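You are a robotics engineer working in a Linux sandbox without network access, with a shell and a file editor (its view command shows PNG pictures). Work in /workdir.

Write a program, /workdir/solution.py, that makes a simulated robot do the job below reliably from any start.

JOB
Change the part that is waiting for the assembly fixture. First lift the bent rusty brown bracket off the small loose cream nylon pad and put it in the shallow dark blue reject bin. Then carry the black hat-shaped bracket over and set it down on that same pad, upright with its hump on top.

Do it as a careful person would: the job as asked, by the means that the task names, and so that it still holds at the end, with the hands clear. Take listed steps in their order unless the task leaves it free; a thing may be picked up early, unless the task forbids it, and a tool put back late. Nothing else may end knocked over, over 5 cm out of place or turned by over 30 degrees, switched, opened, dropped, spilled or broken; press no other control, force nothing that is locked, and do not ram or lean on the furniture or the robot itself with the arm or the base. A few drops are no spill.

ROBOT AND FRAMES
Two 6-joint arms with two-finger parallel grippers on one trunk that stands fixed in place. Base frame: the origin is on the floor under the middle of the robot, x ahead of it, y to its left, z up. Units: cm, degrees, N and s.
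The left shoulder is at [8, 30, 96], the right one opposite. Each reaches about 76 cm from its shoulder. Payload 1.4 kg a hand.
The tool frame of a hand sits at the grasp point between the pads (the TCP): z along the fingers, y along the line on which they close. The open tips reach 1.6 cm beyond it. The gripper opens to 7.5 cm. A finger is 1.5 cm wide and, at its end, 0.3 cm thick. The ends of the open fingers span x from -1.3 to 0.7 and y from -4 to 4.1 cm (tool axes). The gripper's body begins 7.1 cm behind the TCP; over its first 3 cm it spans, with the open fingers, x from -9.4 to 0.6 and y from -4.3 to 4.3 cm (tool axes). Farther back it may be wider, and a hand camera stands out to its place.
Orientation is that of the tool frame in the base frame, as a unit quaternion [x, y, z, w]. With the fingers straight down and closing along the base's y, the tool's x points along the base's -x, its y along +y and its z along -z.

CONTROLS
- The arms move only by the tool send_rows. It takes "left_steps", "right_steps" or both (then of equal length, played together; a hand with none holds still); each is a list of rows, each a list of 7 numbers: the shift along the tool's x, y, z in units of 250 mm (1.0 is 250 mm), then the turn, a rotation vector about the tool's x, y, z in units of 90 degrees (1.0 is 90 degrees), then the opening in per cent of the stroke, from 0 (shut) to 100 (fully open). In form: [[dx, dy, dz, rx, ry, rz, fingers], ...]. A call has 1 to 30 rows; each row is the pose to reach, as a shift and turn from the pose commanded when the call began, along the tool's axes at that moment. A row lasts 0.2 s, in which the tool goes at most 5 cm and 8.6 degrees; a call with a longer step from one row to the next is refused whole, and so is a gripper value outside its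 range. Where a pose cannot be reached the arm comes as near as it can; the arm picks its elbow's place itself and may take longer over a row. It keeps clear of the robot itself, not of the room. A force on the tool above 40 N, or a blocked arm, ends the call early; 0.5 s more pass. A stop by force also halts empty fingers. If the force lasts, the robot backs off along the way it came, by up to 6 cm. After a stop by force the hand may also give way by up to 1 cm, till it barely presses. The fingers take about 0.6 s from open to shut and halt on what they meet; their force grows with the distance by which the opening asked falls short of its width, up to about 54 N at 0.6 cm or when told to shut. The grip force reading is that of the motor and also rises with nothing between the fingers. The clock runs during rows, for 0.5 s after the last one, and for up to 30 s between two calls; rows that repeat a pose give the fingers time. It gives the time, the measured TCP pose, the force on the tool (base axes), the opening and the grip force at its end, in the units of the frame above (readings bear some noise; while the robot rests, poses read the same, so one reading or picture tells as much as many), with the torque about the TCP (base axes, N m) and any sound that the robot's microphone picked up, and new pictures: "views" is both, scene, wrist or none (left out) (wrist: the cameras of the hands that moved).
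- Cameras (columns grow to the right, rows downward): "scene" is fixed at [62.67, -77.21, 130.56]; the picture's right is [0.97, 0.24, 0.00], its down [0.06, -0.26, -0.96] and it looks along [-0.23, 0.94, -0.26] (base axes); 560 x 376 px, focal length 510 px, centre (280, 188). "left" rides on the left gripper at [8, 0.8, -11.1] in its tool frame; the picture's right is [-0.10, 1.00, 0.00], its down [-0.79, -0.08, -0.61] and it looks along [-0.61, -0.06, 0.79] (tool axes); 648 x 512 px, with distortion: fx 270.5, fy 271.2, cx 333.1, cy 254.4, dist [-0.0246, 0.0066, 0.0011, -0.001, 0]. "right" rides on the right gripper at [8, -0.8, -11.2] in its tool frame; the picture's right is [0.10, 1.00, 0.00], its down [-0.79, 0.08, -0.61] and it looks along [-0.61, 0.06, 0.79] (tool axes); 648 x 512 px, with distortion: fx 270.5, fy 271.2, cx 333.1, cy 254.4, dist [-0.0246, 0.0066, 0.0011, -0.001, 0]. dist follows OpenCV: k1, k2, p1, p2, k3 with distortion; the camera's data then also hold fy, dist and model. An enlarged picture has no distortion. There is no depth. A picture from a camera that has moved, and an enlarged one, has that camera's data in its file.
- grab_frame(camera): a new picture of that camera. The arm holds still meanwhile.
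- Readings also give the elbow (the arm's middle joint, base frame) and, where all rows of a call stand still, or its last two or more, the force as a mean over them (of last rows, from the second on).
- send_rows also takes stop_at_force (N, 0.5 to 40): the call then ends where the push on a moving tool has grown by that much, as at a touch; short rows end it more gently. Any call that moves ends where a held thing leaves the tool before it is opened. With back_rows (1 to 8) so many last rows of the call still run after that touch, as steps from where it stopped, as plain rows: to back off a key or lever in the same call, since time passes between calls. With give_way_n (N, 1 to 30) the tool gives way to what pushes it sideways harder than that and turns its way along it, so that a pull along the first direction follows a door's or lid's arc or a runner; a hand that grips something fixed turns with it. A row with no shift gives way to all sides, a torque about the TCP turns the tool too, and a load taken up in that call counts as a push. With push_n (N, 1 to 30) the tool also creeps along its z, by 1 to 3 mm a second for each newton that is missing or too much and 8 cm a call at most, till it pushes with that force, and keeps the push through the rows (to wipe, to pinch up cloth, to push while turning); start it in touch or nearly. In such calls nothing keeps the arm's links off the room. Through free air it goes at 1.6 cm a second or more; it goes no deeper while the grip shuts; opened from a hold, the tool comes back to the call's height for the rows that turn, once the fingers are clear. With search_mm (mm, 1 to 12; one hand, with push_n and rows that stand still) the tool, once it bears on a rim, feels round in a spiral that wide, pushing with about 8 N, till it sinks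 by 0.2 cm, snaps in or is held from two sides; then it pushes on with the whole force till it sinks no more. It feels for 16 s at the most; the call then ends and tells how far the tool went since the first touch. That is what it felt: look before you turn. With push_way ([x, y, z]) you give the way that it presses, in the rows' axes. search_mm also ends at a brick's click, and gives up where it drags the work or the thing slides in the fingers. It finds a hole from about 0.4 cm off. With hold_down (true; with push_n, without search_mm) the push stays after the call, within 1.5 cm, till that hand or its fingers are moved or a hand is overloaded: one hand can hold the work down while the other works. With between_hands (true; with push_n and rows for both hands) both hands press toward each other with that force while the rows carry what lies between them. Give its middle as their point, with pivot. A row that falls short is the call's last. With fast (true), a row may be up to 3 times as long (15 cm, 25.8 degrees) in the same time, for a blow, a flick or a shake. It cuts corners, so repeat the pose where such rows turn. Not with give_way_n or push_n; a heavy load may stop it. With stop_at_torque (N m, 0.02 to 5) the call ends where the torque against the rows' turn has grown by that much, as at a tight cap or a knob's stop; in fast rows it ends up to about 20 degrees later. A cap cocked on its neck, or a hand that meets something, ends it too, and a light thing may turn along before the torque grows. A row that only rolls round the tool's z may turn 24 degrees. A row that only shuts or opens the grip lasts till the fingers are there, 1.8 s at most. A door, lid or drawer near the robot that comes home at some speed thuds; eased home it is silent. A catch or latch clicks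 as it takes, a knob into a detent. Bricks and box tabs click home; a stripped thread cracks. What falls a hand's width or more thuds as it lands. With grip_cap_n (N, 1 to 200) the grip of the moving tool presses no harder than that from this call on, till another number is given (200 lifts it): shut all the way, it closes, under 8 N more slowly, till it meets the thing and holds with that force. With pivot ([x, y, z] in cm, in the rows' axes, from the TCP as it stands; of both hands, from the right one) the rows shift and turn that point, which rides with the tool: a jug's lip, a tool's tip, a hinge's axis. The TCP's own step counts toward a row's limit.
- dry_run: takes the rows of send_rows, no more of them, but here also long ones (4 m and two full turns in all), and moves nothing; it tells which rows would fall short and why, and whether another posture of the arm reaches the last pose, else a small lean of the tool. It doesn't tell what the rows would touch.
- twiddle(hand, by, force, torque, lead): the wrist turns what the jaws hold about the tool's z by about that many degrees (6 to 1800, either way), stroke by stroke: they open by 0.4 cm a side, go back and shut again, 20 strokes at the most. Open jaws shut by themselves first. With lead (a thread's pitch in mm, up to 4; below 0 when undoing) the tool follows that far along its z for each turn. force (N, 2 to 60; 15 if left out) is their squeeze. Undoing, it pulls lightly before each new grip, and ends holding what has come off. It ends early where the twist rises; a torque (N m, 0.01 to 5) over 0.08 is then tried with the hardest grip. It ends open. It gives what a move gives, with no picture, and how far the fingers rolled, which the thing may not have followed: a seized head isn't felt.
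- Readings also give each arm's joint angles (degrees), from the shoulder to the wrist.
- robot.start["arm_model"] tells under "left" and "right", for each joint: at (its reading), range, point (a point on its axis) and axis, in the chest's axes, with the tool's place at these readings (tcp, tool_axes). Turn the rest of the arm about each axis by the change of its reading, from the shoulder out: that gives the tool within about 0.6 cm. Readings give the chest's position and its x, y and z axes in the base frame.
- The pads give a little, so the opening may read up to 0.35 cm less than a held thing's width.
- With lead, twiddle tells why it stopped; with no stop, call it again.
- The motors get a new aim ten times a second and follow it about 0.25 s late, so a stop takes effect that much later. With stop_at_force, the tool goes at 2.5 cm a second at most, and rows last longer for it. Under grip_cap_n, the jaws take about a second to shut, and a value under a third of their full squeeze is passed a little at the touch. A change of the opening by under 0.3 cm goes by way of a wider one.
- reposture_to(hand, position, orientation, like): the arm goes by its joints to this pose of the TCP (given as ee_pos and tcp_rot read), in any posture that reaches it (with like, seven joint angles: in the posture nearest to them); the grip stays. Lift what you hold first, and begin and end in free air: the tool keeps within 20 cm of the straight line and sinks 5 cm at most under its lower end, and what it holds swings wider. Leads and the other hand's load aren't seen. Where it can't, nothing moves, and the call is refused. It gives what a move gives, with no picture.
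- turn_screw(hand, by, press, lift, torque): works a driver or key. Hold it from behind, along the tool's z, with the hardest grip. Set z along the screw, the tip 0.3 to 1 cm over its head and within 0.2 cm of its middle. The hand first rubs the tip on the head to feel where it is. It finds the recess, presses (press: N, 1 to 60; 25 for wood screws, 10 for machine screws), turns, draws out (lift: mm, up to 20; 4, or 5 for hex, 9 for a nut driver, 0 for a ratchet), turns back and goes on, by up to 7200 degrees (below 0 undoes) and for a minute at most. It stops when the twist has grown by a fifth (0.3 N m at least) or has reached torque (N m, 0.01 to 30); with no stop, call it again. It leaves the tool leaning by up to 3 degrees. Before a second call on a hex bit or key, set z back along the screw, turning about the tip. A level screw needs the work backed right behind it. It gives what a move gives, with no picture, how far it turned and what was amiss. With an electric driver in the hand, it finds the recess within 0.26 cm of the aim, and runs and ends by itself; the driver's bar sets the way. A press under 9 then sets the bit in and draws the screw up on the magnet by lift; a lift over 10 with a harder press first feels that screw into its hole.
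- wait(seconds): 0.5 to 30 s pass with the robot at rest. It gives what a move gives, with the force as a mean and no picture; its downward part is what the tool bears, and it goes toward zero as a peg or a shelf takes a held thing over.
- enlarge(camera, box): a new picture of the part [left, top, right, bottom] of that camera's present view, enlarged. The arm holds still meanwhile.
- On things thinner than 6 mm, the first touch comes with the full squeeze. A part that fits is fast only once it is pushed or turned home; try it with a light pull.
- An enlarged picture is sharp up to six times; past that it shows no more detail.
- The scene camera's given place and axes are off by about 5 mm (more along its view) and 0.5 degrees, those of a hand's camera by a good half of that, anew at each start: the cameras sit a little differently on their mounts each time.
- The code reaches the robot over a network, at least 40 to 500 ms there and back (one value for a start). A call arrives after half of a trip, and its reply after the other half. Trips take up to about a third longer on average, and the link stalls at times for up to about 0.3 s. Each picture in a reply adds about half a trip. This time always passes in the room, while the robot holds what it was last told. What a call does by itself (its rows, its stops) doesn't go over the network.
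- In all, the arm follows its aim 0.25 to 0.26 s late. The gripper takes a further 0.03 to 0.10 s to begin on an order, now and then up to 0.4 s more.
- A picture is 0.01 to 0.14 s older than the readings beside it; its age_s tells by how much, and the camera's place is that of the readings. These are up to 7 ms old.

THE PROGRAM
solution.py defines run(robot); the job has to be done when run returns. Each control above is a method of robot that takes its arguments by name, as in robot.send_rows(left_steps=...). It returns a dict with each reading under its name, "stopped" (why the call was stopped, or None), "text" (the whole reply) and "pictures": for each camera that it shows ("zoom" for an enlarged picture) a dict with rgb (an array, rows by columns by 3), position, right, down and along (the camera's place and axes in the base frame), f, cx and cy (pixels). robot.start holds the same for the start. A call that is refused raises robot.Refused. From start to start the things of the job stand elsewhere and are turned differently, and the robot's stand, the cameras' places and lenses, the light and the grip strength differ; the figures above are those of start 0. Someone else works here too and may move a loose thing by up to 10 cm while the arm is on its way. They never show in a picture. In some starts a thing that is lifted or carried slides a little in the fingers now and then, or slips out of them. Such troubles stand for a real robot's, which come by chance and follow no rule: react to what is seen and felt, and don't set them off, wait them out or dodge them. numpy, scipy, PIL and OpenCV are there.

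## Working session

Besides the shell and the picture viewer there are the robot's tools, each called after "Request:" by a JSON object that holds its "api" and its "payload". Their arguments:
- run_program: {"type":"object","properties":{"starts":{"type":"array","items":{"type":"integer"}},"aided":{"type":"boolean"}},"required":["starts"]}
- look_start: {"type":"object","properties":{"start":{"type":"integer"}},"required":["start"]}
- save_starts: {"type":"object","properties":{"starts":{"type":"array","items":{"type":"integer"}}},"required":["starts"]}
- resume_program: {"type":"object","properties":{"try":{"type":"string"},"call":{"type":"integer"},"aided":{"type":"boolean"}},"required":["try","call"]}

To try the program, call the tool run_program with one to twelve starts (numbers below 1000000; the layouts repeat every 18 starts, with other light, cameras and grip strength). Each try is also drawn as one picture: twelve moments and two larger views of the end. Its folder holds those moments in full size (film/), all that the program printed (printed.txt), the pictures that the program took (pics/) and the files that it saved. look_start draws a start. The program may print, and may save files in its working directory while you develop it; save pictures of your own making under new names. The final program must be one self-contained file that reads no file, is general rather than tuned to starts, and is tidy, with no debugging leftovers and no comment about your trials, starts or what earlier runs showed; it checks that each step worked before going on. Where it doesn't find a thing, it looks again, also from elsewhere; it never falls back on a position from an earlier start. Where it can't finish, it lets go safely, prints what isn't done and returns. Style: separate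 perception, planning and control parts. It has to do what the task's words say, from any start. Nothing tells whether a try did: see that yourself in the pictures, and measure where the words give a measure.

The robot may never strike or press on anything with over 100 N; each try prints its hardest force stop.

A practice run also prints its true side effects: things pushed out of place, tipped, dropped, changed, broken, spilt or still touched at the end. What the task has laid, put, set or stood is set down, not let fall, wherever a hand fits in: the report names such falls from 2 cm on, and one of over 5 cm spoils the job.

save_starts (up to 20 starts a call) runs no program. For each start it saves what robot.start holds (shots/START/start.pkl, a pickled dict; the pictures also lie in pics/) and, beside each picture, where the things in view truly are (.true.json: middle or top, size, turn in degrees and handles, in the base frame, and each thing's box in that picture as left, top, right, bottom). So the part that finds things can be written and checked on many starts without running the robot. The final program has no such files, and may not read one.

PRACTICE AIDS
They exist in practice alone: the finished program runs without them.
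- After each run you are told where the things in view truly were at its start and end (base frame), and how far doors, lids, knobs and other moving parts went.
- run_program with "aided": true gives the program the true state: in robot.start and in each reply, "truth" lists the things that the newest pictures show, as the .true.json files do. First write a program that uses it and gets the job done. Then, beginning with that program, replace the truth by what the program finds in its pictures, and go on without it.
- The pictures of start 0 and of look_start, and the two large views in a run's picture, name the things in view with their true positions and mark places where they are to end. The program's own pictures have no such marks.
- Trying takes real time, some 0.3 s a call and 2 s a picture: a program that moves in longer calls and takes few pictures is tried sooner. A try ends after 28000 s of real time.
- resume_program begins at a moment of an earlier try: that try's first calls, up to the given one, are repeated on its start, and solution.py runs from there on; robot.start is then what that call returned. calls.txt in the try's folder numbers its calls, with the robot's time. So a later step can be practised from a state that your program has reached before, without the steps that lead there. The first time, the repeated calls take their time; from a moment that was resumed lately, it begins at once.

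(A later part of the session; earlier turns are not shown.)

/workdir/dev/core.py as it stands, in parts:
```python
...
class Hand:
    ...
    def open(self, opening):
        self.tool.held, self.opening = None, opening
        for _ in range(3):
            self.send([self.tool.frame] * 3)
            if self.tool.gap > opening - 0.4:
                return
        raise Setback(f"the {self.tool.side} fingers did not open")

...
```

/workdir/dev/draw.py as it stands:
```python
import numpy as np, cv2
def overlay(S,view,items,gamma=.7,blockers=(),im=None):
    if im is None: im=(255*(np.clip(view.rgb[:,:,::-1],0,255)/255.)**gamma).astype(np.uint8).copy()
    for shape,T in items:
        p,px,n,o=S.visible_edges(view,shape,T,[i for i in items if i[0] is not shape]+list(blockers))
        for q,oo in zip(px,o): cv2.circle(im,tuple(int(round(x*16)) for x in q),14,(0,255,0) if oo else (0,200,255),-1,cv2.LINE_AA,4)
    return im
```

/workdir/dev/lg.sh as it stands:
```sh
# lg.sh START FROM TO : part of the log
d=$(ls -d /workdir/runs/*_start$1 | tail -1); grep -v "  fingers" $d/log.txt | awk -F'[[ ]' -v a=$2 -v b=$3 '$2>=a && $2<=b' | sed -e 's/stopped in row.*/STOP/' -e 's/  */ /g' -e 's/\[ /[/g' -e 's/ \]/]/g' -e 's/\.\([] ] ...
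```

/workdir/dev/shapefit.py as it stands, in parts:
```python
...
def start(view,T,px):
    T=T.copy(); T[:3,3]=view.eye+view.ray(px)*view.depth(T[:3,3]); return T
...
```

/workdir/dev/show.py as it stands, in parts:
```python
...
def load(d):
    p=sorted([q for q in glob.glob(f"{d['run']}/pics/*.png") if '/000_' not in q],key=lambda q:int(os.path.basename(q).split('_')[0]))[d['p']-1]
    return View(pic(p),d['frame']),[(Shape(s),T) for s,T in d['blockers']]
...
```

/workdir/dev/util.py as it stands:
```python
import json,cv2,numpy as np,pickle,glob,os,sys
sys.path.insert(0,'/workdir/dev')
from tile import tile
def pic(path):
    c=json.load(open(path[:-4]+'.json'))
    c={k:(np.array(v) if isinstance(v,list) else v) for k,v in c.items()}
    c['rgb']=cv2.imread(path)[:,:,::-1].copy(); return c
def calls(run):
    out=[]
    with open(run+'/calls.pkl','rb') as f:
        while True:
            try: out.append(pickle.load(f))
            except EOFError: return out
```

```bash
cd /workdir; sh dev/lg.sh 4 66 72; echo; sh dev/lg.sh 4 175 180; echo; sh dev/lg.sh 7 44 50; echo;  sh dev/lg.sh 7 95 110; echo; sh dev/lg.sh 10 30 36; echo; sh dev/lg.sh 11 37 43
```

```text
[66 108s] track rusty [56 -6.3 92.1] y-90 t13 s0.91 v0.98 d[1.1 0.3 -0.1] [-0 1 -0]
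[66 108s] align l SLID drift [-1.5 -1.5 1.1] twist [1 2 2]
[66 108s] GRASP rusty left [55.4 -6 93.6] h0 r-11 l43 op6.4 c0.3 sp2.7 rm3.9
[67 110s] mv l 6 [55.4 -5.2 97.5] h0 r-11 l43 err [-0.4 -0.1 -0.1] 0 gap 6.37 F [-0 -1 1] 
[68 112s] mv l 6 [55.4 -5.5 96] h0 r-11 l43 err [0.2 -0 0.4] 0 gap 6.37 F [5 -4 2] 
[69 112s] track rusty [56.4 -6.1 92.3] y-89 t13 s0.94 v1.00 d[0.3 0.1 0.2] [-0 -0 0]
[69 112s] align l SLID drift [-1.5 -1.5 0.9] twist [1 2 2]
[70 114s] mv l 2 [55.7 -5.4 96] h1 r-11 l43 err [-0.1 -0 -0.7] 1 gap 6.37 F [4 -4 2] 
[71 115s] mv l 3 [55.6 -5.4 95.8] h1 r-11 l43 err [-0.1 -0 -0.9] 0 gap 6.37 F [3 -1 -1] 
[71 115s] SETBACK the left hand has met something
[72 119s] mv l 16 [55.6 -5.4 104] h-1 r-15 l48 err [0.1 0.1 0.3] 0 gap 6.37 F [2 -2 0] 

[175 309s] hold [-0 0.01 -0] [-0 -0 -0] s0.82 gap 4.32 tip [0.28 -0 -0.51]
[175 309s] track pad [58 -6.2 90.1] y-5 t4 s0.95 v1.00 d[1.1 0.4 -0.6] [4 2 -5]
[175 309s] align r same drift [-1.8 0.4 1.4] twist [2 -5 -4]
[175 309s] GOAL pad [56.3 -7.1 93.6] h35 r0 l40 [57 -6.6 92.5] y-145 t0 c0.4 sp3.0 rm3.1
[176 311s] mv r 6 [56.3 -7.1 98.6] h35 r0 l40 err [-0.1 -0 -0.8] 2 gap 4.32 F [-3 -1 -2] 
[177 313s] mv r 7 [56.3 -7.1 95.6] h35 r0 l40 err [-0.3 -0.2 -0.1] 0 gap 4.32 F [-10 -4 -6] 
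[178 313s] hold [0.01 -0 -0] [-0 0 0] s0.86 gap 4.32 tip [0.27 -0 -0.5]
[178 313s] track pad [57.5 -6.2 90.9] y0 t2 s0.31 v0.34 d[0.6 0.4 0.2] [2 0 1]
[179 315s] mv r 4 [56.3 -7.1 94.8] h35 r-0 l40 err [0.6 0.3 1.2] 2 gap 4.32 F [-0 -0 0] 
[179 315s] SETBACK the right hand has met something
[180 319s] mv r 14 [56.9 -6.8 104] h35 r-1 l48 err [0.1 -0.1 -1.1] 1 gap 4.32 F [11 4 2] 

[44 77s] mv r 19 [24.5 -30 105] h-0 r0 l12 err [0.2 0.1 0.1] 4 gap 7.49 F [-2 2 -2] 
[45 79s] mv r 3 [24.5 -30 105] h-0 r-0 l12 err [-0.1 0 -0.2] 1 gap 7.49 F [-1 2 -2] 
[45 79s] GRASP rusty left [47.2 -7.3 92.7] h-12 r0 l36 op6.4 c0.3 sp3.2 rm3.0
[46 85s] mv l 26 [47.2 -7.3 105.4] h-12 r-5 l44 err [0 0.3 0.1] 0 gap 6.38 F [-7 7 -4] 
[47 87s] mv l 6 [47.2 -7.3 97.7] h-12 r-0 l36 err [0.1 -0.1 0.3] 1 gap 6.38 F [-6 7 -3] 
[48 87s] track rusty [47.2 -8 91.6] y-101 t4 s0.86 v1.00 d[-0.7 -0.5 0.5] [-4 0 0]
[48 87s] align l same drift [0.6 0.1 -0.4] twist [-3 0 3]
[48 87s] GRASP rusty left [47.2 -7.3 92.7] h-12 r0 l36 op6.4 c0.3 sp4.3 rm3.0
[49 90s] mv l 5 [47.2 -7.3 96.7] h-12 r0 l36 err [-0.2 -0.1 -1.1] 2 gap 6.38 F [5 -6 2] 
[49 90s] SETBACK the left hand has met something
[50 93s] mv l 15 [47 -7.4 104] h-12 r-2 l41 err [-0.1 0.1 -0.2] 1 gap 6.38 F [-1 1 -4] 

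[95 185s] mv r 7 [49.5 -31.8 104.6] h24 r2 l38 err [-0 0 0.8] 1 gap 4.33 F [-5 0 -4] 
[96 189s] mv r 15 [58.1 -10.1 104.6] h40 r-2 l47 err [0 -0.3 0.1] 0 gap 4.33 F [5 1 1] 
[97 191s] mv r 5 [58.1 -10.1 98.6] h40 r0 l40 err [0 0.1 0.4] 0 gap 4.33 F [-5 -2 -2] 
[98 191s] hold [-0 0.01 -0.02] [0 -0 -0] s0.85 gap 4.33 tip [-0.05 -0 -0.54]
[98 191s] track pad [58.5 -10.5 91.1] y-0 t2 s0.94 v1.00 d[-0.1 -0.8 0.4] [1 -1 -0]
[98 191s] align r same drift [-0 0.3 0.8] twist [1 -3 1]
[98 191s] GOAL pad [58.1 -10.1 93.6] h40 r0 l40 [58.6 -9.7 92.5] y40 t0 c0.6 sp4.0 rm2.5
[99 193s] mv r 4 [58.1 -10.1 98.6] h40 r0 l40 err [-0 0.4 -1.7] 2 gap 4.33 F [-0 0 -2] 
[99 193s] SETBACK the right hand has met something
[100 196s] mv r 13 [58.1 -9.7 104] h40 r-2 l44 err [-0.1 -0.3 0.3] 1 gap 4.33 F [-4 -0 -5] 
[101 196s] track reject bin [51.7 15 94.8] y49 t0 s0.70 v1.00 d[-0 0 -0.2] [-0 0 0]
[102 198s] mv r 2 [58 -10 105] h40 r-2 l45 err [-0 -0 0.4] 1 gap 4.33 F [3 1 -1] 
[103 201s] mv r 8 [51.1 -12.5 105] h21 r-0 l30 err [0.3 -0.1 -0] 2 gap 4.33 F [9 2 3] 
[104 201s] hold [-0 -0.01 0.02] [0 0 0] s0.79 gap 4.33 tip [-0.06 0.01 -0.53]
[105 201s] hold [0.03 -0 0] [0 0 0] s0.99 gap 4.33 tip [-0.04 0.01 -0.51]
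[105 201s] identify pad [58.1 -10.1 90.8] y-179 t1 s0.96 v0.82 
[105 201s] GOAL pad [57.5 -10.3 93.6] h17 r0 l40 [58.1 -10.1 92.5] y17 t0 c2.2 sp5.6 rm2.0
[105 201s] GOAL pad [57.5 -10.3 93.6] h17 r0 l40 [58.1 -10.1 92.5] y17 t0 c2.2 sp5.6 rm2.0
[106 205s] mv r 5 [57.5 -10.3 104.9] h17 r0 l43 err [-0.3 -0 1] 1 gap 4.33 F [-3 -2 -1] 
[107 207s] mv r 6 [57.5 -10.3 98.6] h17 r0 l40 err [-0.2 -0.1 -1.4] 2 gap 4.33 F [-3 -2 -4] 
[108 207s] hold [-0.02 -0 -0] [0 -0 -0] s0.81 gap 4.33 tip [-0.06 0.01 -0.53]
[108 207s] track pad [58.2 -10.1 90.6] y-179 t2 s0.95 v0.69 d[0.1 0.1 -0.1] [-1 1 0]
[108 207s] align r same drift [-0.3 0.1 0.9] twist [-0 -5 2]
[108 207s] GOAL pad [57.5 -10.3 93.6] h17 r0 l40 [58.1 -10.1 92.5] y17 t0 c2.1 sp4.4 rm2.0
[109 209s] mv r 4 [57.5 -10.3 98.6] h17 r0 l40 err [0.3 0 1] 2 gap 4.33 F [-6 -3 -3] 
[109 209s] SETBACK the right hand has met something
[110 211s] mv r 8 [57.7 -10.3 104] h17 r1 l44 err [0 0 -1.1] 2 gap 4.33 F [3 0 1] 

[30 43s] mv r 18 [24.5 -30 105.2] h0 r0 l12 err [0.6 -0.1 -0.1] 1 gap 7.5 F [2 1 3] 
[30 43s] GRASP rusty left [52.8 7.5 92.7] h-4 r9 l30 op7.5 c2.0 sp3.4 rm2.2
[31 45s] mv l 3 [24.2 30 106.9] h0 r-0 l15 err [-0 0 -0.3] 0 gap 7.5 F [1 1 -2] 
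[32 50s] mv l 22 [52.8 6.7 106.9] h-2 r4 l42 err [-0.2 -0 0.8] 1 gap 7.5 F [-10 7 -7] 
[33 52s] mv l 7 [52.8 6.7 97.6] h-4 r9 l30 err [0.1 -0.1 0.3] 1 gap 7.5 F [-7 4 -3] 
[34 52s] track rusty [53.6 9.3 92.2] y-92 t10 s0.78 v1.00 d[0.2 0.8 0.3] [-0 -4 1]
[34 52s] align l same drift [0.1 -0.8 -0.3] twist [1 3 2]
[34 52s] GRASP rusty left [52.9 7.5 92.7] h-4 r9 l26 op7.5 c2.0 sp3.4 rm2.2
[35 54s] mv l 5 [52.9 6.9 96.6] h-4 r9 l26 err [-0.1 0 -1.3] 2 gap 7.5 F [10 -7 3] 
[35 54s] SETBACK the left hand has met something
[36 58s] mv l 15 [52.7 6.9 104] h-3 r7 l34 err [0.1 0.2 0.4] 1 gap 7.5 F [8 -6 4] 

[37 63s] mv l 2 [24.5 30 105] h-0 r-0 l12 err [-0.3 0 0.1] 1 gap 6.41 F [2 0 4] 
[37 63s] GRASP rusty right [57.9 -1.4 93.3] h12 r17 l36 op6.4 c0.3 sp2.6 rm3.0
[38 64s] mv r 3 [24.5 -30.1 107.2] h-0 r-0 l16 err [-0.1 0 -0.3] 1 gap 6.41 F [0 0 -2] 
[39 71s] mv r 26 [58.2 -2.9 107.2] h16 r20 l47 err [0.2 -0.2 1] 1 gap 6.41 F [10 3 4] 
[40 73s] mv r 7 [58.2 -2.9 98.1] h12 r17 l36 err [-0.2 0.1 0.2] 0 gap 6.41 F [-12 -6 -4] 
[41 73s] track rusty [59.2 0.1 92.9] y-79 t17 s0.85 v1.00 d[0.8 1 1] [-0 -4 -2]
[41 73s] align r same drift [-0.3 -1 -1] twist [-1 5 0]
[41 73s] GRASP rusty right [57.9 -1.4 93.3] h12 r17 l36 op6.4 c0.3 sp3.2 rm3.0
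[42 75s] mv r 5 [58.1 -2.6 97.1] h12 r17 l36 err [0.1 -0.1 -1.2] 2 gap 6.41 F [-5 -2 -2] 
[42 75s] SETBACK the right hand has met something
[43 78s] mv r 14 [58.2 -2.7 104] h14 r19 l42 err [-0.1 0 0.3] 1 gap 6.41 F [-10 -5 -6] 
```

```bash
cd /workdir; sh dev/lg.sh 2 1 60 | grep -v " hold "
```

```text
[1 2s] mv l 5 [24.5 30.1 88.5] h-0 r-0 l1 err [-0 -0 0.1] 0 gap 7.5 F [3 0 1] 
[2 4s] mv l 11 [24.5 30.1 105] h-0 r-0 l9 err [-0.2 -0.1 -0.4] 0 gap 7.5 F [2 1 2] 
[3 6s] mv r 5 [24.5 -30.2 88.5] h-0 r-0 l0 err [0.1 -0 -0.1] 0 gap 7.5 F [3 -0 0] 
[4 9s] mv r 12 [24.5 -30.2 105] h-0 r-0 l9 err [-0.2 -0 -0.2] 1 gap 7.5 F [-3 1 -4] 
[5 10s] mv r 2 [24.5 -30 105] h-0 r-0 l12 err [0.1 0 0.4] 1 gap 7.5 F [3 -1 3] 
[7 10s] identify reject bin [52.1 16.5 95] y169 t1 s0.83 v1.00 
[9 10s] identify rusty [62.4 -11.7 91.3] y-91 t10 s0.82 v1.00 
[11 10s] identify hat [50.3 -18.3 91] y58 t1 s0.83 v0.99 
[11 10s] GRASP rusty right [61.6 -11.5 93.3] h-1 r-10 l45 op6.4 c0.3 sp3.3 rm2.3
[12 24s] mv r 25 [61.6 -10.6 105.4] h-2 r-7 l53 err [-0.2 0.1 0.4] 1 gap 6.4 F [-9 -5 -6] 
[13 26s] mv r 6 [61.6 -10.6 98.2] h-1 r-10 l45 err [0.2 0 -0.1] 1 gap 6.4 F [-9 -5 -4] 
[14 26s] track rusty [63 -12.9 92.2] y-93 t10 s0.91 v0.88 d[0.7 -1.1 0.4] [0 -1 -1]
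[14 26s] align r same drift [-0.6 1.1 -0.3] twist [-1 1 -1]
[14 26s] GRASP rusty right [61.6 -11.5 93.3] h-1 r-10 l45 op6.4 c0.3 sp3.3 rm2.3
[15 28s] mv r 6 [61.6 -10.8 97.2] h-1 r-10 l45 err [-0 0.2 0.1] 1 gap 6.4 F [-5 -1 -1] 
[16 30s] mv r 6 [61.6 -11.1 95.7] h-1 r-10 l45 err [-0 -0.1 -1.1] 1 gap 6.4 F [9 6 2] 
[17 31s] mv r 4 [61.6 -11.1 95.4] h-1 r-10 l44 err [-0 -0.1 -0.3] 0 gap 6.4 F [4 2 0] 
[18 33s] mv r 3 [61.6 -11.1 95.5] h-1 r-10 l44 err [0 -0.1 0] 0 gap 6.4 F [2 1 -2] 
[19 33s] track rusty [62.4 -11.9 92] y-92 t10 s0.91 v0.91 d[0 -0.2 0.1] [-0 -0 -0]
[19 33s] align r same drift [-0.7 1.3 -0.5] twist [-2 1 -1]
[20 35s] mv r 7 [61.6 -11.5 93.3] h-1 r-10 l45 err [0.1 0.2 0.5] 0 gap 6.4 F [8 4 1] 
[21 36s] mv r 3 [61.6 -11.4 93.4] h-1 r-10 l45 err [-0 0 -0.2] 0 gap 6.4 F [7 4 2] 
[22 36s] track rusty [62.4 -11.8 91.8] y-91 t10 s0.91 v0.82 d[0 -0 -0] [0 -0 0]
[22 36s] align r same drift [-0.7 1.3 -0.4] twist [-1 1 -1]
[23 38s] mv r 5 [61.5 -11.3 93.2] h-1 r-10 l44 err [0.1 -0 0.1] 0 gap 4.82 F [4 3 0] 
[24 41s] mv r 9 [61.5 -11.4 98.3] h-2 r-10 l44 err [-0.2 -0.2 0.6] 1 gap 4.82 F [-7 -3 -3] 
[25 41s] GOAL reject bin [51.1 8.4 94.6] h83 r-19 l32 [51.7 8.9 93.2] y-7 t22 c3.9 sp2.3 rm1.7
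[26 43s] mv r 6 [61.2 -11.5 107.6] h-3 r-6 l54 err [0.5 -0 -1.7] 3 gap 4.82 F [-7 -4 -6] 
[27 48s] mv r 23 [51.1 8.4 107.6] h79 r-27 l41 err [-0.2 -0.5 1.1] 2 gap 4.82 F [-4 -5 -5] 
[28 49s] mv r 2 [51.1 8.4 107.6] h79 r-27 l41 err [0 0.1 0.3] 1 gap 4.82 F [-2 -2 -2] 
[29 49s] track reject bin [50.9 15.9 94.8] y168 t6 s0.92 v0.43 d[-1.2 -0.6 -0.2] [-0 -6 -1]
[29 49s] align r SLID drift [-0.7 1.3 -0.3] twist [-6 0 2]
[29 49s] GOAL reject bin [50.9 19.4 94.1] h78 r-19 l44 [51.5 20.2 92.8] y-12 t19 c3.0 sp1.0 rm2.5
[29 49s] GOAL reject bin [50.9 19.4 94.1] h78 r-19 l44 [51.5 20.2 92.8] y-12 t19 c3.0 sp1.0 rm2.5
[30 52s] mv r 8 [50.9 19.4 107.9] h73 r-26 l58 err [-0 0.2 -0.2] 1 gap 4.82 F [8 8 3] 
[31 52s] track reject bin [49.5 16.8 95.4] y169 t5 s0.87 v0.42 d[-0.1 0.9 0.4] [1 5 1]
[31 52s] align r same drift [-1.6 0.6 -0.8] twist [-2 1 -1]
[31 52s] GOAL reject bin [48.5 7.9 94.6] h82 r-19 l31 [49.1 8.4 93.2] y-7 t22 c3.7 sp3.4 rm1.7
[31 52s] GOAL reject bin [48.5 7.9 94.6] h82 r-19 l31 [49.1 8.4 93.2] y-7 t22 c3.7 sp3.4 rm1.7
[32 55s] mv r 8 [48.5 7.9 107.6] h79 r-25 l40 err [0.3 0.6 -1] 1 gap 4.82 F [-2 -0 -4] 
[33 56s] mv r 2 [48.5 7.9 107.6] h79 r-25 l40 err [-0 -0 0.2] 0 gap 4.82 F [10 8 5] 
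[34 56s] track reject bin [50.2 15.3 94.1] y168 t6 s0.94 v0.44 d[0.6 -0.7 -0.9] [-1 -6 -0]
[34 56s] align r same drift [-0.7 1 0] twist [-7 0 3]
[34 56s] GOAL reject bin [50.9 19.4 94.1] h79 r-19 l44 [51.5 20.2 92.8] y-12 t19 c2.9 sp1.1 rm2.5
[34 56s] GOAL reject bin [50.9 19.4 94.1] h79 r-19 l44 [51.5 20.2 92.8] y-12 t19 c2.9 sp1.1 rm2.5
[35 59s] mv r 8 [50.9 19.4 108.6] h73 r-26 l58 err [-0.1 -0.4 0.8] 1 gap 4.82 F [-10 -11 -7] 
[36 60s] mv r 3 [50.9 19.4 107.1] h74 r-25 l57 err [0.2 0.3 -0.5] 0 gap 4.82 F [4 4 2] 
[37 60s] track reject bin [49.9 15.3 96] y170 t8 s0.81 v0.42 d[0.3 -0.7 1] [1 8 1]
[37 60s] align r SLID drift [-0.7 1 -0.9] twist [-2 -1 -3]
[37 60s] GOAL reject bin [50.4 7 94.6] h84 r-19 l32 [51 7.5 93.2] y-6 t22 c3.7 sp2.8 rm1.7
[37 60s] SETBACK the rusty did not come over its place
[38 60s] track reject bin [52.1 16.6 95] y169 t0 s0.77 v1.00 d[0.8 1.5 0] [-0 0 -1]
[39 60s] GOAL reject bin [50.4 7 94.6] h83 r-19 l31 [51 7.5 93.2] y-6 t22 c3.7 sp2.8 rm1.7
[39 60s] GOAL reject bin [50.4 7 94.6] h83 r-19 l31 [51 7.5 93.2] y-6 t22 c3.7 sp2.8 rm1.7
[40 62s] mv r 3 [50.9 19.6 107.6] h72 r-34 l60 err [0.1 0 1.1] 1 gap 4.82 F [-4 -5 -3] 
[41 65s] mv r 9 [50.4 7 107.6] h80 r-26 l41 err [-0 0.4 -1.6] 1 gap 4.82 F [-2 -1 -4] 
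[42 66s] mv r 2 [50.4 7 107.6] h80 r-26 l41 err [-0.3 -0.3 1.3] 1 gap 4.82 F [-10 -8 -10] 
[43 66s] track reject bin [51.6 16.6 94] y170 t6 s0.88 v0.55 d[0.3 1.5 -1] [-1 -6 0]
[43 66s] align r same drift [0.5 -0.7 0] twist [-7 -0 1]
[43 66s] GOAL reject bin [50.5 7.1 94.6] h84 r-18 l31 [51 7.5 93.2] y-6 t22 c3.4 sp4.5 rm1.8
[44 69s] mv r 10 [50.5 7.1 107.6] h82 r-23 l37 err [0.3 -0 0.3] 1 gap 4.82 F [3 3 2] 
[45 74s] mv r 18 [50.5 7.1 101.6] h84 r-18 l31 err [0.1 0 -0.2] 1 gap 4.82 F [8 6 4] 
[46 74s] track reject bin [52.1 16.5 95] y169 t0 s0.74 v1.00 d[0.8 1.4 0] [-0 0 -1]
[47 77s] mv r 14 [50.5 7.1 96.6] h84 r-18 l31 err [0.1 -0 -1.1] 2 gap 4.82 F [6 5 1] 
[48 79s] mv r 4 [50.5 7.1 96.4] h84 r-18 l31 err [-0 -0 -0.5] 1 gap 4.82 F [1 1 -2] 
[49 80s] mv r 3 [50.5 7 96.4] h84 r-18 l31 err [-0 -0 0.2] 0 gap 4.82 F [4 4 -0] 
[50 81s] mv r 8 [50.5 7.1 94] h84 r-18 l31 err [-0.4 -0.2 1.9] 1 gap 4.82 F [-2 -2 -3] STOP
[51 83s] mv r 7 [50.5 7.1 94] h84 r-18 l31 err [0.5 0.5 1.4] 2 gap 4.82 F [2 2 1] STOP
[52 85s] mv r 3 [50.9 7.5 95.5] h84 r-20 l33 err [-0.2 -0.2 -0.4] 1 gap 6.32 F [-1 -1 -1] 
[53 89s] mv r 20 [50.7 7.3 107.1] h82 r-23 l37 err [-0 0 0.2] 0 gap 6.32 F [7 6 4] 
[54 89s] track rusty [50.1 8 91.8] y-4 t6 s0.81 v1.01 d[-1.4 -0 0.3] [2 6 4]
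[54 89s] GRASP hat right [50 -18.9 92.3] h58 r0 l40 op6.4 c0.0 sp7.9 rm3.9
[55 94s] mv r 16 [50 -18.9 107.1] h58 r-0 l40 err [0.3 0.1 -0.2] 1 gap 6.32 F [4 0 1] 
[56 96s] mv r 7 [50 -18.9 97.3] h58 r0 l40 err [-0.3 -0 0.3] 0 gap 6.32 F [7 2 2] 
[57 96s] track hat [50.4 -19.3 91] y60 t6 s0.99 v1.00 d[0.1 -1 -0.1] [3 6 1]
[57 96s] align r same drift [-0.2 0.6 -0] twist [-1 -1 -2]
[57 96s] GRASP hat right [50 -18.9 92.3] h58 r0 l40 op6.4 c0.0 sp7.6 rm3.9
[58 98s] mv r 7 [50 -18.9 96.3] h58 r-0 l40 err [0.1 0.1 0.5] 1 gap 6.32 F [-9 1 -2] 
[59 100s] mv r 7 [50 -18.9 94.7] h58 r-0 l40 err [0 0 0.4] 0 gap 6.32 F [0 1 2] 
[60 100s] track hat [50.3 -18.3 91] y58 t0 s0.99 v1.00 d[-0 -0 -0.1] [0 -0 0]
[60 100s] align r same drift [-0.2 0.7 0.1] twist [-1 -1 -2]
```

```bash
cd /workdir; sh dev/lg.sh 13 1 160 | grep -v " hold " | cut -c1-100 | awk '{ if ($0 ~ /identify/) { n++; if (n%3==1) print } else print }' | head -120
```

```text
[1 2s] mv l 5 [24.5 30.1 88.5] h-0 r-0 l0 err [0.2 -0 -0.2] 0 gap 7.5 F [6 -1 1] 
[2 5s] mv l 12 [24.5 30.1 105] h-0 r-0 l9 err [-0.2 0 -0] 0 gap 7.5 F [0 0 -2] 
[3 6s] mv l 2 [24.5 30 105] h-0 r0 l12 err [-0 0.1 0.3] 0 gap 7.5 F [3 2 4] 
[4 7s] mv r 5 [24.5 -30 88.4] h0 r0 l0 err [0.3 0 0] 0 gap 7.5 F [4 -2 -1] 
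[5 10s] mv r 12 [24.5 -30 105] h0 r0 l9 err [-0.3 0.1 -0.2] 1 gap 7.5 F [-0 -1 -2] 
[6 11s] mv r 2 [24.5 -30 105] h0 r0 l12 err [0 0.1 0.3] 0 gap 7.5 F [1 -0 3] 
[8 11s] identify reject bin [52.7 30.5 94.1] y-164 t1 s0.83 v1.00 
[13 11s] identify hat [52.7 -9.6 90.6] y127 t1 s0.92 v1.00 
[13 11s] GRASP rusty right [62.4 -7.4 93.4] h1 r-11 l48 op6.4 c0.3 sp2.5 rm1.4
[14 25s] mv r 27 [62.4 -6.4 105.3] h-1 r-7 l58 err [0 -0.4 0.5] 1 gap 6.4 F [-8 -6 -4] 
[15 27s] mv r 6 [62.4 -6.4 98.3] h0 r-11 l50 err [0 -0.2 0.2] 1 gap 6.4 F [-2 -2 -0] 
[16 27s] track rusty [63.2 -7.4 91.6] y-91 t7 s0.83 v0.87 d[-0.1 0.3 -0.4] [4 1 -2]
[16 27s] align r same drift [-0.1 0.2 0.3] twist [1 -1 -4]
[16 27s] GRASP rusty right [62.4 -7.4 93.4] h1 r-11 l48 op6.4 c0.3 sp2.4 rm1.4
[17 29s] mv r 5 [62.4 -6.6 97.3] h1 r-11 l49 err [-0 0.1 -0.2] 1 gap 6.4 F [2 2 1] 
[18 31s] mv r 5 [62.4 -7 95.7] h1 r-11 l48 err [0 0.2 -0.5] 1 gap 6.4 F [-2 -2 -1] 
[19 32s] mv r 3 [62.4 -6.9 95.6] h1 r-11 l48 err [0 0.1 0.1] 0 gap 6.4 F [7 4 2] 
[20 32s] track rusty [63.3 -7.9 92.1] y-90 t12 s0.91 v0.88 d[0.1 -0.2 0.1] [-0 -0 -0]
[20 32s] align r same drift [-0.1 0.3 0.2] twist [1 -1 -4]
[21 34s] mv r 2 [62.4 -7 95.7] h1 r-11 l48 err [-0 -0 -0.7] 1 gap 6.4 F [1 2 -1] 
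[22 35s] mv r 3 [62.4 -7 95.6] h1 r-11 l48 err [0 -0.1 -0.4] 0 gap 6.4 F [3 2 -0] 
[23 36s] mv r 2 [62.4 -7 95.6] h1 r-11 l48 err [-0 -0.1 0.2] 1 gap 6.4 F [6 4 1] 
[24 38s] mv r 8 [62.4 -7.4 93.4] h1 r-11 l48 err [-0.1 0 0.4] 0 gap 6.4 F [-2 -1 -1] 
[25 39s] mv r 2 [62.4 -7.4 93.4] h1 r-11 l48 err [0 -0 0.3] 0 gap 6.4 F [4 2 1] 
[26 40s] mv r 2 [62.4 -7.4 93.5] h1 r-11 l49 err [-0 -0 -0.2] 0 gap 6.4 F [5 3 1] 
[27 40s] track rusty [63.2 -7.7 92] y-89 t11 s0.88 v0.83 d[-0 0 -0] [-0 -0 0]
[27 40s] align r same drift [-0.1 0.3 0.3] twist [1 -1 -4]
[28 42s] mv r 5 [62.3 -7.5 93.2] h0 r-11 l48 err [0.1 0 0.1] 0 gap 4.84 F [5 4 1] 
[29 45s] mv r 9 [62.4 -7.5 98.3] h0 r-11 l49 err [-0.2 -0 0.5] 0 gap 4.84 F [-8 -4 -3] 
[30 45s] GOAL None [51.6 2.1 93] h-0 r0 l36 [52.2 2.1 91.6] y-90 t12 c3.0 sp2.8 rm3.3
[31 48s] mv r 10 [51.6 2.1 98.7] h-0 r1 l37 err [0.6 -0.2 -1.1] 1 gap 4.84 F [3 3 -1] 
[32 50s] mv r 2 [51.6 2.1 98] h-0 r0 l36 err [-0.2 -0.2 -0.2] 0 gap 4.84 F [-6 -7 -6] 
[33 50s] GOAL None [51.6 2.1 93] h-0 r-0 l36 [52.2 2.1 91.6] y-90 t12 c2.8 sp2.6 rm3.3
[34 52s] mv r 9 [51.6 2.1 95] h-0 r-0 l36 err [-0.2 -0 0] 0 gap 4.84 F [0 0 -2] 
[36 54s] mv r 8 [51.6 2.1 92.4] h-0 r-0 l36 err [-0.4 -0.1 2.2] 1 gap 4.84 F [-3 -2 -3] STOP
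[37 55s] mv r 7 [51.6 2.1 92.4] h-0 r-0 l36 err [-0.3 -0.1 1.1] 1 gap 4.84 F [-1 -2 -1] STOP
[38 57s] mv r 3 [51.3 2 93.5] h-1 r-1 l35 err [0.1 0.1 -0.4] 0 gap 6.34 F [2 2 -1] 
[39 59s] mv r 9 [51.4 2.1 98.1] h-0 r1 l37 err [0.1 0.1 0.9] 2 gap 6.34 F [-3 -3 -2] 
[40 59s] track rusty [52.1 2 91.2] y-89 t0 s0.93 v0.99 d[0.3 0 0.1] [-0 0 1]
[41 62s] mv r 5 [51.5 2.2 105] h0 r6 l44 err [0.2 0.1 0.1] 0 gap 6.34 F [-7 -7 -5] 
[42 68s] mv r 25 [24.5 -30 105] h-0 r0 l12 err [0.1 -0.2 0.1] 1 gap 6.34 F [1 1 1] 
[42 68s] GRASP rusty left [51.7 2 92.8] h1 r0 l28 op6.4 c0.3 sp1.9 rm3.1
[43 73s] mv l 23 [51.7 2 105.3] h1 r-7 l39 err [-0.1 0.2 0.2] 0 gap 6.4 F [2 -1 2] 
[44 75s] mv l 6 [51.7 2 97.8] h1 r-2 l31 err [0.2 -0.2 -0.4] 0 gap 6.4 F [3 -2 2] 
[45 75s] track rusty [52.4 1.7 91.4] y-90 t0 s0.91 v1.01 d[0.3 -0.3 0.2] [-0 0 -1]
[45 75s] align l same drift [-0.3 0.3 -0.2] twist [-1 -0 -1]
[45 75s] GRASP rusty left [51.6 2 92.7] h1 r0 l32 op6.4 c0.3 sp2.9 rm3.1
[46 77s] mv l 7 [51.6 2 95.1] h1 r-0 l32 err [-0.2 0 -0.7] 1 gap 6.4 F [1 0 -0] 
[47 78s] mv l 3 [51.6 2 95] h1 r0 l32 err [0.1 -0 -0] 0 gap 6.4 F [10 -9 3] 
[48 78s] track rusty [52.1 2 91.3] y-89 t0 s0.92 v0.99 d[-0.1 -0 0.1] [-0 -0 -0]
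[48 78s] align l same drift [-0.2 0.3 -0.3] twist [-1 -0 -1]
[49 81s] mv l 7 [51.6 2 92.7] h1 r0 l32 err [0 0.1 -0.1] 1 gap 6.4 F [3 -2 0] 
[50 81s] track rusty [52.2 2 91.1] y-88 t0 s0.89 v0.91 d[0 -0.1 -0.1] [0 -0 1]
[50 81s] align l same drift [-0.3 0.4 -0.2] twist [-0 -0 -1]
[51 83s] mv l 5 [51.6 2.1 92.8] h1 r0 l32 err [-0 -0 -0] 0 gap 4.73 F [5 -4 2] 
[52 86s] mv l 9 [51.6 2.1 97.8] h1 r0 l32 err [-0.2 0.2 0.6] 0 gap 4.73 F [-6 5 -3] 
[53 86s] GOAL reject bin [51.4 34.3 93.1] h87 r-0 l32 [51.5 34.9 91.5] y-2 t0 c0.6 sp3.0 rm3.0
[54 88s] mv l 7 [51.4 2.2 108.1] h-0 r-7 l44 err [0 0.1 -1.5] 2 gap 4.73 F [6 -4 2] 
[55 94s] mv l 25 [51.4 34.3 108.1] h87 r-18 l35 err [0 -0.5 0.3] 1 gap 4.73 F [-6 0 -7] 
[56 95s] mv l 3 [51.4 34.3 106.1] h87 r-16 l34 err [-0.1 -0.1 0.3] 1 gap 4.73 F [0 -0 -0] 
[57 95s] track reject bin [53.6 29.5 95.4] y-163 t3 s0.84 v0.37 d[1 -1 0.4] [1 2 1]
[57 95s] align l same drift [-1.6 1.5 -0.8] twist [2 0 -1]
[57 95s] GOAL reject bin [53.7 26.6 93.1] h-57 r-0 l32 [53.9 26.2 91.5] y-146 t0 c0.6 sp5.4 rm3.2
[57 95s] GOAL reject bin [53.7 26.6 93.1] h-57 r-0 l32 [53.9 26.2 91.5] y-146 t0 c0.6 sp5.4 rm3.2
[58 102s] mv l 30 [53.1 27.9 106.1] h-37 r-2 l34 err [0.1 0.7 -0] 5 gap 4.73 F [-9 0 -7] 
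[59 103s] ODD {'left hand out of reach, approached as far as the arm can': 'row 1 (row 1: joint 4 at
[59 103s] mv l 10 [53.7 26.6 106.1] h-57 r5 l36 err [-0.6 1.4 0.3] 20 gap 4.73 F [-5 0 -3] 
[60 104s] ODD {'left hand out of reach, approached as far as the arm can': 'row 4 (row 4: joint 4 at
[60 104s] mv l 7 [53.7 26.6 106.1] h-57 r5 l36 err [-0.4 0.8 0.1] 10 gap 4.71 F [-2 1 -1] 
[61 104s] track reject bin [52.8 31.6 94] y-162 t2 s0.87 v0.37 d[0.1 1.1 -1] [-2 1 2]
[61 104s] align l same drift [-2 0.1 0.1] twist [-2 -2 1]
[61 104s] GOAL reject bin [54.4 23.8 93.2] h-57 r-0 l32 [54.7 23.3 91.5] y-146 t0 c0.2 sp2.7 rm3.2
[62 107s] mv l 9 [54.4 23.8 106.2] h-56 r10 l40 err [-0.1 -0.1 -0.3] 0 gap 4.71 F [2 0 1] 
[63 111s] mv l 16 [54.4 23.8 100.2] h-57 r3 l34 err [0.3 -0.2 0.2] 1 gap 4.71 F [3 -0 0] 
[64 111s] track reject bin [52.7 30.5 94.1] y-164 t1 s0.75 v1.00 d[0 0 -0.9] [-1 -0 -0]
[65 115s] mv l 15 [54.4 23.8 95.2] h-57 r-0 l32 err [-0.2 -0 0] 0 gap 4.71 F [-13 -1 -5] 
[67 117s] mv l 8 [54.4 23.7 92.5] h-56 r-0 l32 err [0 0 0.9] 0 gap 4.71 F [8 0 1] STOP
[68 119s] mv l 4 [54.4 23.7 92.5] h-56 r-0 l32 err [0.1 0 0.8] 1 gap 4.71 F [3 -0 5] 
[69 120s] mv l 3 [54.6 23.8 93.3] h-56 r1 l32 err [0 0 0] 0 gap 6.2 F [4 1 1] 
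[70 125s] mv l 20 [54.6 23.8 105.4] h-56 r9 l39 err [0.1 -0.1 -1.3] 2 gap 6.2 F [-2 0 -2] 
[71 125s] track rusty [55.5 23.6 91.6] y-146 t3 s0.83 v1.00 d[0.6 0.3 0.2] [0 -3 0]
[72 127s] mv l 2 [54.7 23.7 105] h-56 r8 l39 err [0.1 -0 -0] 0 gap 6.2 F [12 0 6] 
[73 131s] mv l 19 [24.5 30 105] h-0 r0 l12 err [0.3 0 0.1] 3 gap 6.2 F [2 -0 1] 
[73 131s] GRASP hat right [52.2 -9 92.2] h-53 r0 l44 op6.4 c0.0 sp1.8 rm3.0
[74 136s] mv r 22 [52.2 -9 105.1] h-53 r14 l47 err [-0.1 -0.2 0.1] 2 gap 6.34 F [-6 -6 -3] 
[75 138s] ODD {'right hand out of reach, approached as far as the arm can': 'row 4 (row 4: joint 4 a
[75 138s] mv r 6 [52.2 -9 97.2] h-53 r3 l45 err [0.1 -0.1 4] 7 gap 6.34 F [7 6 3] 
[75 138s] SETBACK the right hand did not get through (it fell short)
[76 140s] mv r 6 [52.3 -9 104] h-53 r14 l48 err [-0 0.1 -0.9] 2 gap 6.34 F [5 5 2] 
[77 140s] track reject bin [52.7 30.6 94.1] y-164 t1 s0.81 v1.00 d[-0 0 -0.9] [-1 -0 0]
[78 141s] mv r 3 [52.3 -9 103.1] h-53 r13 l47 err [-0 0 0] 0 gap 6.34 F [6 4 3] 
[79 142s] mv r 3 [52.2 -9 105] h-53 r16 l48 err [-0.2 -0 -0.1] 0 gap 6.34 F [-1 -1 -1] 
[80 148s] mv r 23 [49 -11.2 105] h24 r0 l26 err [-0.1 0.2 1.1] 2 gap 6.34 F [-6 -2 -3] 
[81 149s] mv r 2 [49 -11.2 105] h24 r-0 l26 err [-0.1 -0 -0.5] 1 gap 6.34 F [7 2 5] 
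[85 149s] identify hat [66.4 -7.6 89.6] y3 t6 s0.45 v0.87 
[88 158s] mv r 19 [24.5 -30 105] h0 r0 l12 err [0.5 -0 0] 1 gap 6.34 F [3 1 2] 
[90 158s] identify hat [52.6 -9.5 90.6] y127 t1 s0.92 v1.00 
[91 164s] mv r 19 [48.5 -10.9 105] h24 r0 l24 err [-0.2 -0.3 0.2] 1 gap 6.34 F [-8 -3 -6] 
[95 164s] identify hat [41.7 18.2 92.3] y18 t10 s0.45 v0.56 
[98 174s] mv r 19 [24.5 -30 105.2] h0 r0 l12 err [0.5 0 0] 1 gap 6.34 F [2 1 2] 
[99 178s] mv l 15 [48.7 30.5 105.1] h1 r-0 l23 err [-0.4 0.4 0.2] 0 gap 6.2 F [-7 1 -5] 
[101 178s] identify hat [41.3 25.4 88.3] y105 t13 s0.92 v0.34 
[104 178s] identify hat [54.5 -6.7 91] y-6 t4 s0.49 v0.26 
[106 185s] mv l 15 [24.5 30 105.3] h0 r-0 l12 err [0.4 -0.3 0] 0 gap 6.2 F [-1 2 -1] 
[107 190s] mv r 19 [52.4 -16.1 105.2] h-12 r8 l26 err [-0.4 -0.1 0.1] 1 gap 6.34 F [-7 -4 -4] 
[110 190s] identify hat [64.8 20.2 93] y42 t8 s0.50 v0.29 
[113 190s] identify hat [74.4 -34 93.7] y4 t15 s0.38 v0.49 
[114 200s] mv r 19 [24.5 -30 105.3] h-0 r0 l12 err [0.3 0.3 0] 1 gap 6.34 F [2 0 2] 
[115 202s] mv l 11 [41.3 25.4 105.4] h23 r-2 l16 err [-0.5 0.3 -0.1] 1 gap 6.2 F [-6 2 -4] 
[119 202s] identify hat [40 32.1 87.3] y56 t7 s0.53 v0.99 
[122 210s] mv l 11 [24.5 30 105.2] h0 r-0 l12 err [0.4 -0.4 -0.1] 2 gap 6.2 F [-0 -1 0] 
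[123 214s] mv r 18 [52.3 -37.4 105.3] h-9 r-0 l26 err [-0.4 0.3 0] 1 gap 6.34 F [-7 2 -4] 
[125 214s] identify hat [71.7 -6.3 93.9] y41 t12 s0.43 v1.00 
[128 214s] identify hat [76.4 -30.7 93.3] y4 t9 s0.54 v0.60 
[130 223s] mv r 15 [61.9 -15.5 105.3] h-11 r16 l42 err [0.3 -0.3 0.1] 1 gap 6.34 F [-12 -3 -6] 
[133 225s] mv r 6 [62.2 -15.9 113.1] h-7 r21 l54 err [0 0.1 -1] 1 gap 6.34 F [-1 0 -1] 
[134 229s] mv r 14 [49.8 3.2 113.1] h13 r19 l48 err [0.1 -0.2 0.8] 1 gap 6.34 F [-3 -3 -5] 
[135 231s] mv r 7 [49.8 3.2 105] h10 r14 l37 err [-0.2 0.1 0.3] 0 gap 6.34 F [8 6 4] 
[137 231s] identify hat [52.7 -9.2 91.3] y128 t1 s0.67 v0.90 
[140 231s] identify hat [80.8 -4.4 90.5] y172 t7 s0.56 v1.00 
```

```bash
cd /workdir; python3 -c "
import pickle
s=pickle.load(open('shots/13/start.pkl','rb'))
for side in ('left','right'):
  m=s['arm_model'][side]
  for k in m: print(k,m[k])
"; d=$(ls -d runs/*_start13 | tail -1); grep ODD $d/log.txt | head -4; cat dev/show.py; python3 dev/show.py 13:85,95,137
```

```text
at [-0.32, 7.87, 0.0, 118.24, 53.81, 89.84, -0.29]
range [[-148.0, 173.0], [-88.0, 118.0], [0.0, 0.0], [2.0, 175.0], [-88.0, 88.0], [2.0, 178.0], [-118.0, 118.0]]
point [[6.0, 30.0, -4.09], [8.0, 30.01, 0.0], [8.0, 30.01, 0.0], [11.62, 30.03, 26.15], [34.94, 30.16, 16.56], [38.9, 30.18, 9.17], [34.96, 30.15, 5.63]]
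axis [[0.0, 0.0, -1.0], [-0.0056, 1.0, 0.0], [0.0, 0.0, 0.0], [-0.0056, 1.0, 0.0], [-0.0056, 1.0, 0.0], [1.0, 0.0056, 0.0014], [-0.0015, 0.0028, 1.0]]
slides [False, False, False, False, False, False, False]
tcp [30.58, 30.11, -7.48]
tool_axes [[-1.0, -0.0005, -0.0015], [-0.0005, 1.0, -0.0028], [0.0015, -0.0028, -1.0]]
at [-0.28, 7.96, 0.0, 118.29, 53.59, 89.64, -0.25]
range [[-148.0, 173.0], [-88.0, 118.0], [0.0, 0.0], [2.0, 175.0], [-88.0, 88.0], [2.0, 178.0], [-118.0, 118.0]]
point [[6.0, -30.0, -4.09], [8.0, -30.01, 0.0], [8.0, -30.01, 0.0], [11.66, -30.03, 26.15], [34.96, -30.14, 16.5], [38.93, -30.16, 9.11], [34.99, -30.12, 5.57]]
axis [[0.0, 0.0, 1.0], [0.0049, 1.0, 0.0], [0.0, 0.0, 0.0], [0.0049, 1.0, 0.0], [0.0049, 1.0, 0.0], [-1.0, 0.0049, -0.0029], [0.0029, 0.0062, -1.0]]
slides [False, False, False, False, False, False, False]
tcp [30.63, -30.04, -7.55]
tool_axes [[-1.0, 0.0006, -0.0029], [0.0006, 1.0, 0.0062], [0.0029, 0.0062, -1.0]]
[59 103s]    ODD {'left hand out of reach, approached as far as the arm can': 'row 1 (row 1: joint 4 at its end (1 is at the shoulder); short by 0.4 cm and 3.0 degrees)'}
[60 104s]    ODD {'left hand out of reach, approached as far as the arm can': 'row 4 (row 4: joint 4 at its end (1 is at the shoulder); short by 0.3 cm and 2.0 degrees)'}
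[75 138s]    ODD {'right hand out of reach, approached as far as the arm can': 'row 4 (row 4: joint 4 at its end (1 is at the shoulder); short by 2.0 cm and 3.0 degrees)'}
[148 257s]    ODD {'right hand out of reach, approached as far as the arm can': 'row 2 (row 2: joint 4 at its end (1 is at the shoulder); short by 0.6 cm and 2.0 degrees)'}
from util import *
import core as S
from core import *
from draw import overlay
K={k.name:k for k in (RUSTY,HAT,PAD,BIN)}
def fits(run):
    out=[]
    with open(run+'/fits.pkl','rb') as f:
        while True:
            try: d=pickle.load(f)
            except EOFError: return out
            d['kind']=K[d['kind']]; d['run']=run; out.append(d)
def load(d):
    p=sorted([q for q in glob.glob(f"{d['run']}/pics/*.png") if '/000_' not in q],key=lambda q:int(os.path.basename(q).split('_')[0]))[d['p']-1]
    return View(pic(p),d['frame']),[(Shape(s),T) for s,T in d['blockers']]
def draw(d,P=None):
    v,bl=load(d); im=overlay(S,v,[(d['kind'].shape,d['pose'] if P is None else P)],blockers=bl)
    cv2.putText(im,f"{d['run'].split('start')[1]}:{d['n']} {d['kind'].name[:5]} {d['support']:.2f}",(5,30),0,1,(0,0,255),2); return im
if __name__=='__main__':
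    ims=[]
    for a in sys.argv[1:]:
        s,ns=a.split(':'); run=sorted(glob.glob(f'runs/*_start{s}'))[-1]
        ims+=[draw(d) for d in fits(run) if not ns or str(d['n']) in ns.split(',')]
    n=2 if len(ims)<3 else 3 if len(ims)<7 else 4 if len(ims)<13 else 5
    tile(ims,n,scale={2:.9,3:.65,4:.55,5:.47}[n])
```

View /workdir/dev/t.png

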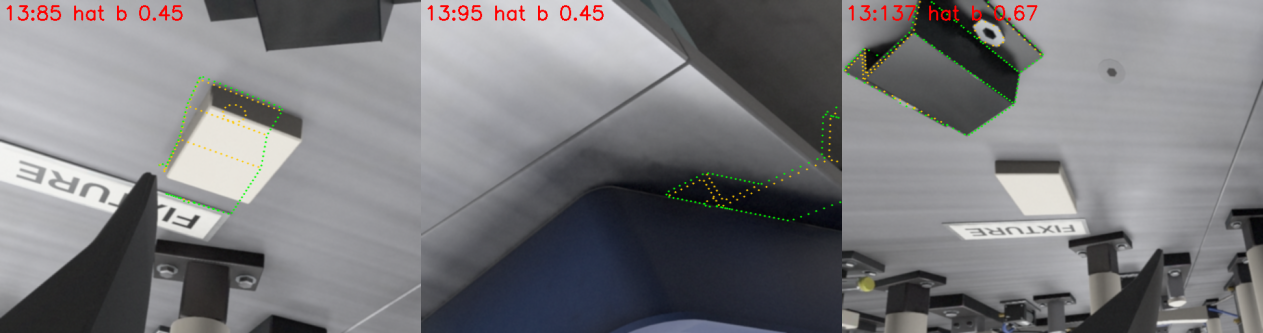

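```bash
cd /workdir; sh dev/lg.sh 13 80 97 | cut -c1-100; sh dev/lg.sh 13 135 160 | cut -c1-100; d=$(ls -d runs/*_start13 | tail -1); sed -n '56,60p;74,76p;82,84p' $d/calls.txt | cut -c1-200
```

```text
[80 148s] mv r 23 [49 -11.2 105] h24 r0 l26 err [-0.1 0.2 1.1] 2 gap 6.34 F [-6 -2 -3] 
[81 149s] mv r 2 [49 -11.2 105] h24 r-0 l26 err [-0.1 -0 -0.5] 1 gap 6.34 F [7 2 5] 
[83 149s] identify hat [52.2 -9.3 91.2] y128 t1 s0.80 v1.00 
[84 149s] identify hat [42.3 16.6 92.4] y17 t10 s0.42 v0.62 
[85 149s] identify hat [66.4 -7.6 89.6] y3 t6 s0.45 v0.87 
[86 149s] identify hat [77.2 -32 91.1] y103 t12 s0.39 v1.00 
[87 149s] identify hat [49.1 17.7 91.7] y30 t14 s0.47 v0.50 
[88 158s] mv r 19 [24.5 -30 105] h0 r0 l12 err [0.5 -0 0] 1 gap 6.34 F [3 1 2] 
[90 158s] identify hat [52.6 -9.5 90.6] y127 t1 s0.92 v1.00 
[91 164s] mv r 19 [48.5 -10.9 105] h24 r0 l24 err [-0.2 -0.3 0.2] 1 gap 6.34 F [-8 -3 -6] 
[93 164s] identify hat [52.2 -9 91.1] y128 t1 s0.78 v1.01 
[94 164s] identify hat [77.5 -31.1 90.7] y93 t5 s0.35 v1.00 
[95 164s] identify hat [41.7 18.2 92.3] y18 t10 s0.45 v0.56 
[96 164s] identify hat [73.8 -3.2 92.9] y17 t7 s0.64 v1.00 
[97 164s] identify hat [76 -7.3 89.2] y5 t6 s0.47 v0.44 
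[135 231s] mv r 7 [49.8 3.2 105] h10 r14 l37 err [-0.2 0.1 0.3] 0 gap 6.34 F [8 6 4] 
[137 231s] identify hat [52.7 -9.2 91.3] y128 t1 s0.67 v0.90 
[138 231s] identify hat [77.2 18.5 89.4] y29 t8 s0.58 v1.00 
[139 231s] identify hat [41.6 16.2 94] y35 t20 s0.77 v0.26 
[140 231s] identify hat [80.8 -4.4 90.5] y172 t7 s0.56 v1.00 
[141 231s] identify hat [64.7 -7.4 91.1] y-5 t8 s0.40 v1.01 
[142 241s] mv r 25 [24.5 -30 105.2] h0 r0 l12 err [0.4 0.3 0] 1 gap 6.34 F [2 1 1] 
[143 245s] mv l 17 [52.2 30 105.2] h-29 r9 l28 err [-0.3 -0 0.1] 1 gap 6.2 F [8 -1 4] 
[145 245s] identify hat [50.9 -9.1 90.2] y127 t4 s0.87 v0.69 
[146 251s] mv l 17 [24.5 30 105.2] h-0 r0 l12 err [0.4 0.3 -0.1] 2 gap 6.2 F [3 -1 2] 
[146 251s] GRASP hat right [50.4 -8.5 92.2] h-53 r0 l44 op6.4 c0.0 sp2.7 rm3.0
[147 256s] mv r 21 [50.4 -8.5 105.2] h-53 r13 l47 err [-0.3 -0.1 -0] 2 gap 6.34 F [-6 -6 -3] 
[148 257s] ODD {'right hand out of reach, approached as far as the arm can': 'row 2 (row 2: joint 4 
[148 257s] mv r 6 [50.4 -8.5 97.2] h-53 r2 l44 err [-0.2 -0.1 6.9] 10 gap 6.34 F [4 3 3] 
[148 257s] SETBACK the right hand did not get through (it fell short)
[149 257s] track reject bin [52.7 30.6 94.1] y-164 t1 s0.81 v1.00 d[-0 0 -0.9] [-1 -0 0]
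[150 258s] mv r 3 [50.3 -8.6 104.1] h-52 r12 l47 err [0 0 -0] 0 gap 6.34 F [0 -0 0] 
[151 259s] mv r 2 [50.3 -8.6 105] h-52 r14 l47 err [0 0 -1.1] 1 gap 6.34 F [-2 -3 -4] 
[152 265s] mv r 24 [47.3 -10.8 105] h25 r0 l23 err [-0.1 0 1.2] 3 gap 6.34 F [1 0 2] 
[153 266s] mv r 2 [47.3 -10.8 105] h25 r-0 l23 err [-0.1 0 -0.1] 1 gap 6.34 F [0 0 2] 
[155 266s] identify hat [52.4 -9.1 91] y128 t1 s0.83 v1.00 
[155 266s] GRASP hat right [51.9 -8.5 92.2] h-52 r0 l44 op6.4 c0.0 sp1.9 rm3.0
[156 273s] mv r 24 [51.9 -8.5 104.8] h-52 r13 l47 err [0.1 -0.2 -0.2] 2 gap 6.34 F [-4 -7 -4] 
[157 274s] ODD {'right hand out of reach, approached as far as the arm can': 'row 2 (row 2: joint 4 
[157 274s] mv r 6 [51.9 -8.5 97.2] h-52 r3 l45 err [-0.1 -0.1 6.7] 10 gap 6.34 F [-6 -5 -3] 
[157 274s] SETBACK the right hand did not get through (it fell short)
[158 274s] track reject bin [52.7 30.6 94.1] y-164 t1 s0.81 v1.00 d[-0 0 -0.9] [-1 -0 0]
[159 275s] mv r 3 [51.9 -8.7 103.9] h-52 r12 l47 err [-0 0.1 -0] 0 gap 6.34 F [-5 -3 -3] 
[160 276s] mv r 2 [51.8 -8.6 105] h-52 r15 l47 err [0.1 -0 -1.7] 2 gap 6.34 F [2 1 -2] 
56 94.7 s send_rows
57 94.8 s grab_frame
58 101.8 s send_rows
59 102.7 s send_rows
60 104.1 s send_rows
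74 136.2 s send_rows
75 137.8 s send_rows
76 139.6 s send_rows
82 148.7 s grab_frame
83 149.6 s enlarge
84 150.4 s enlarge
```

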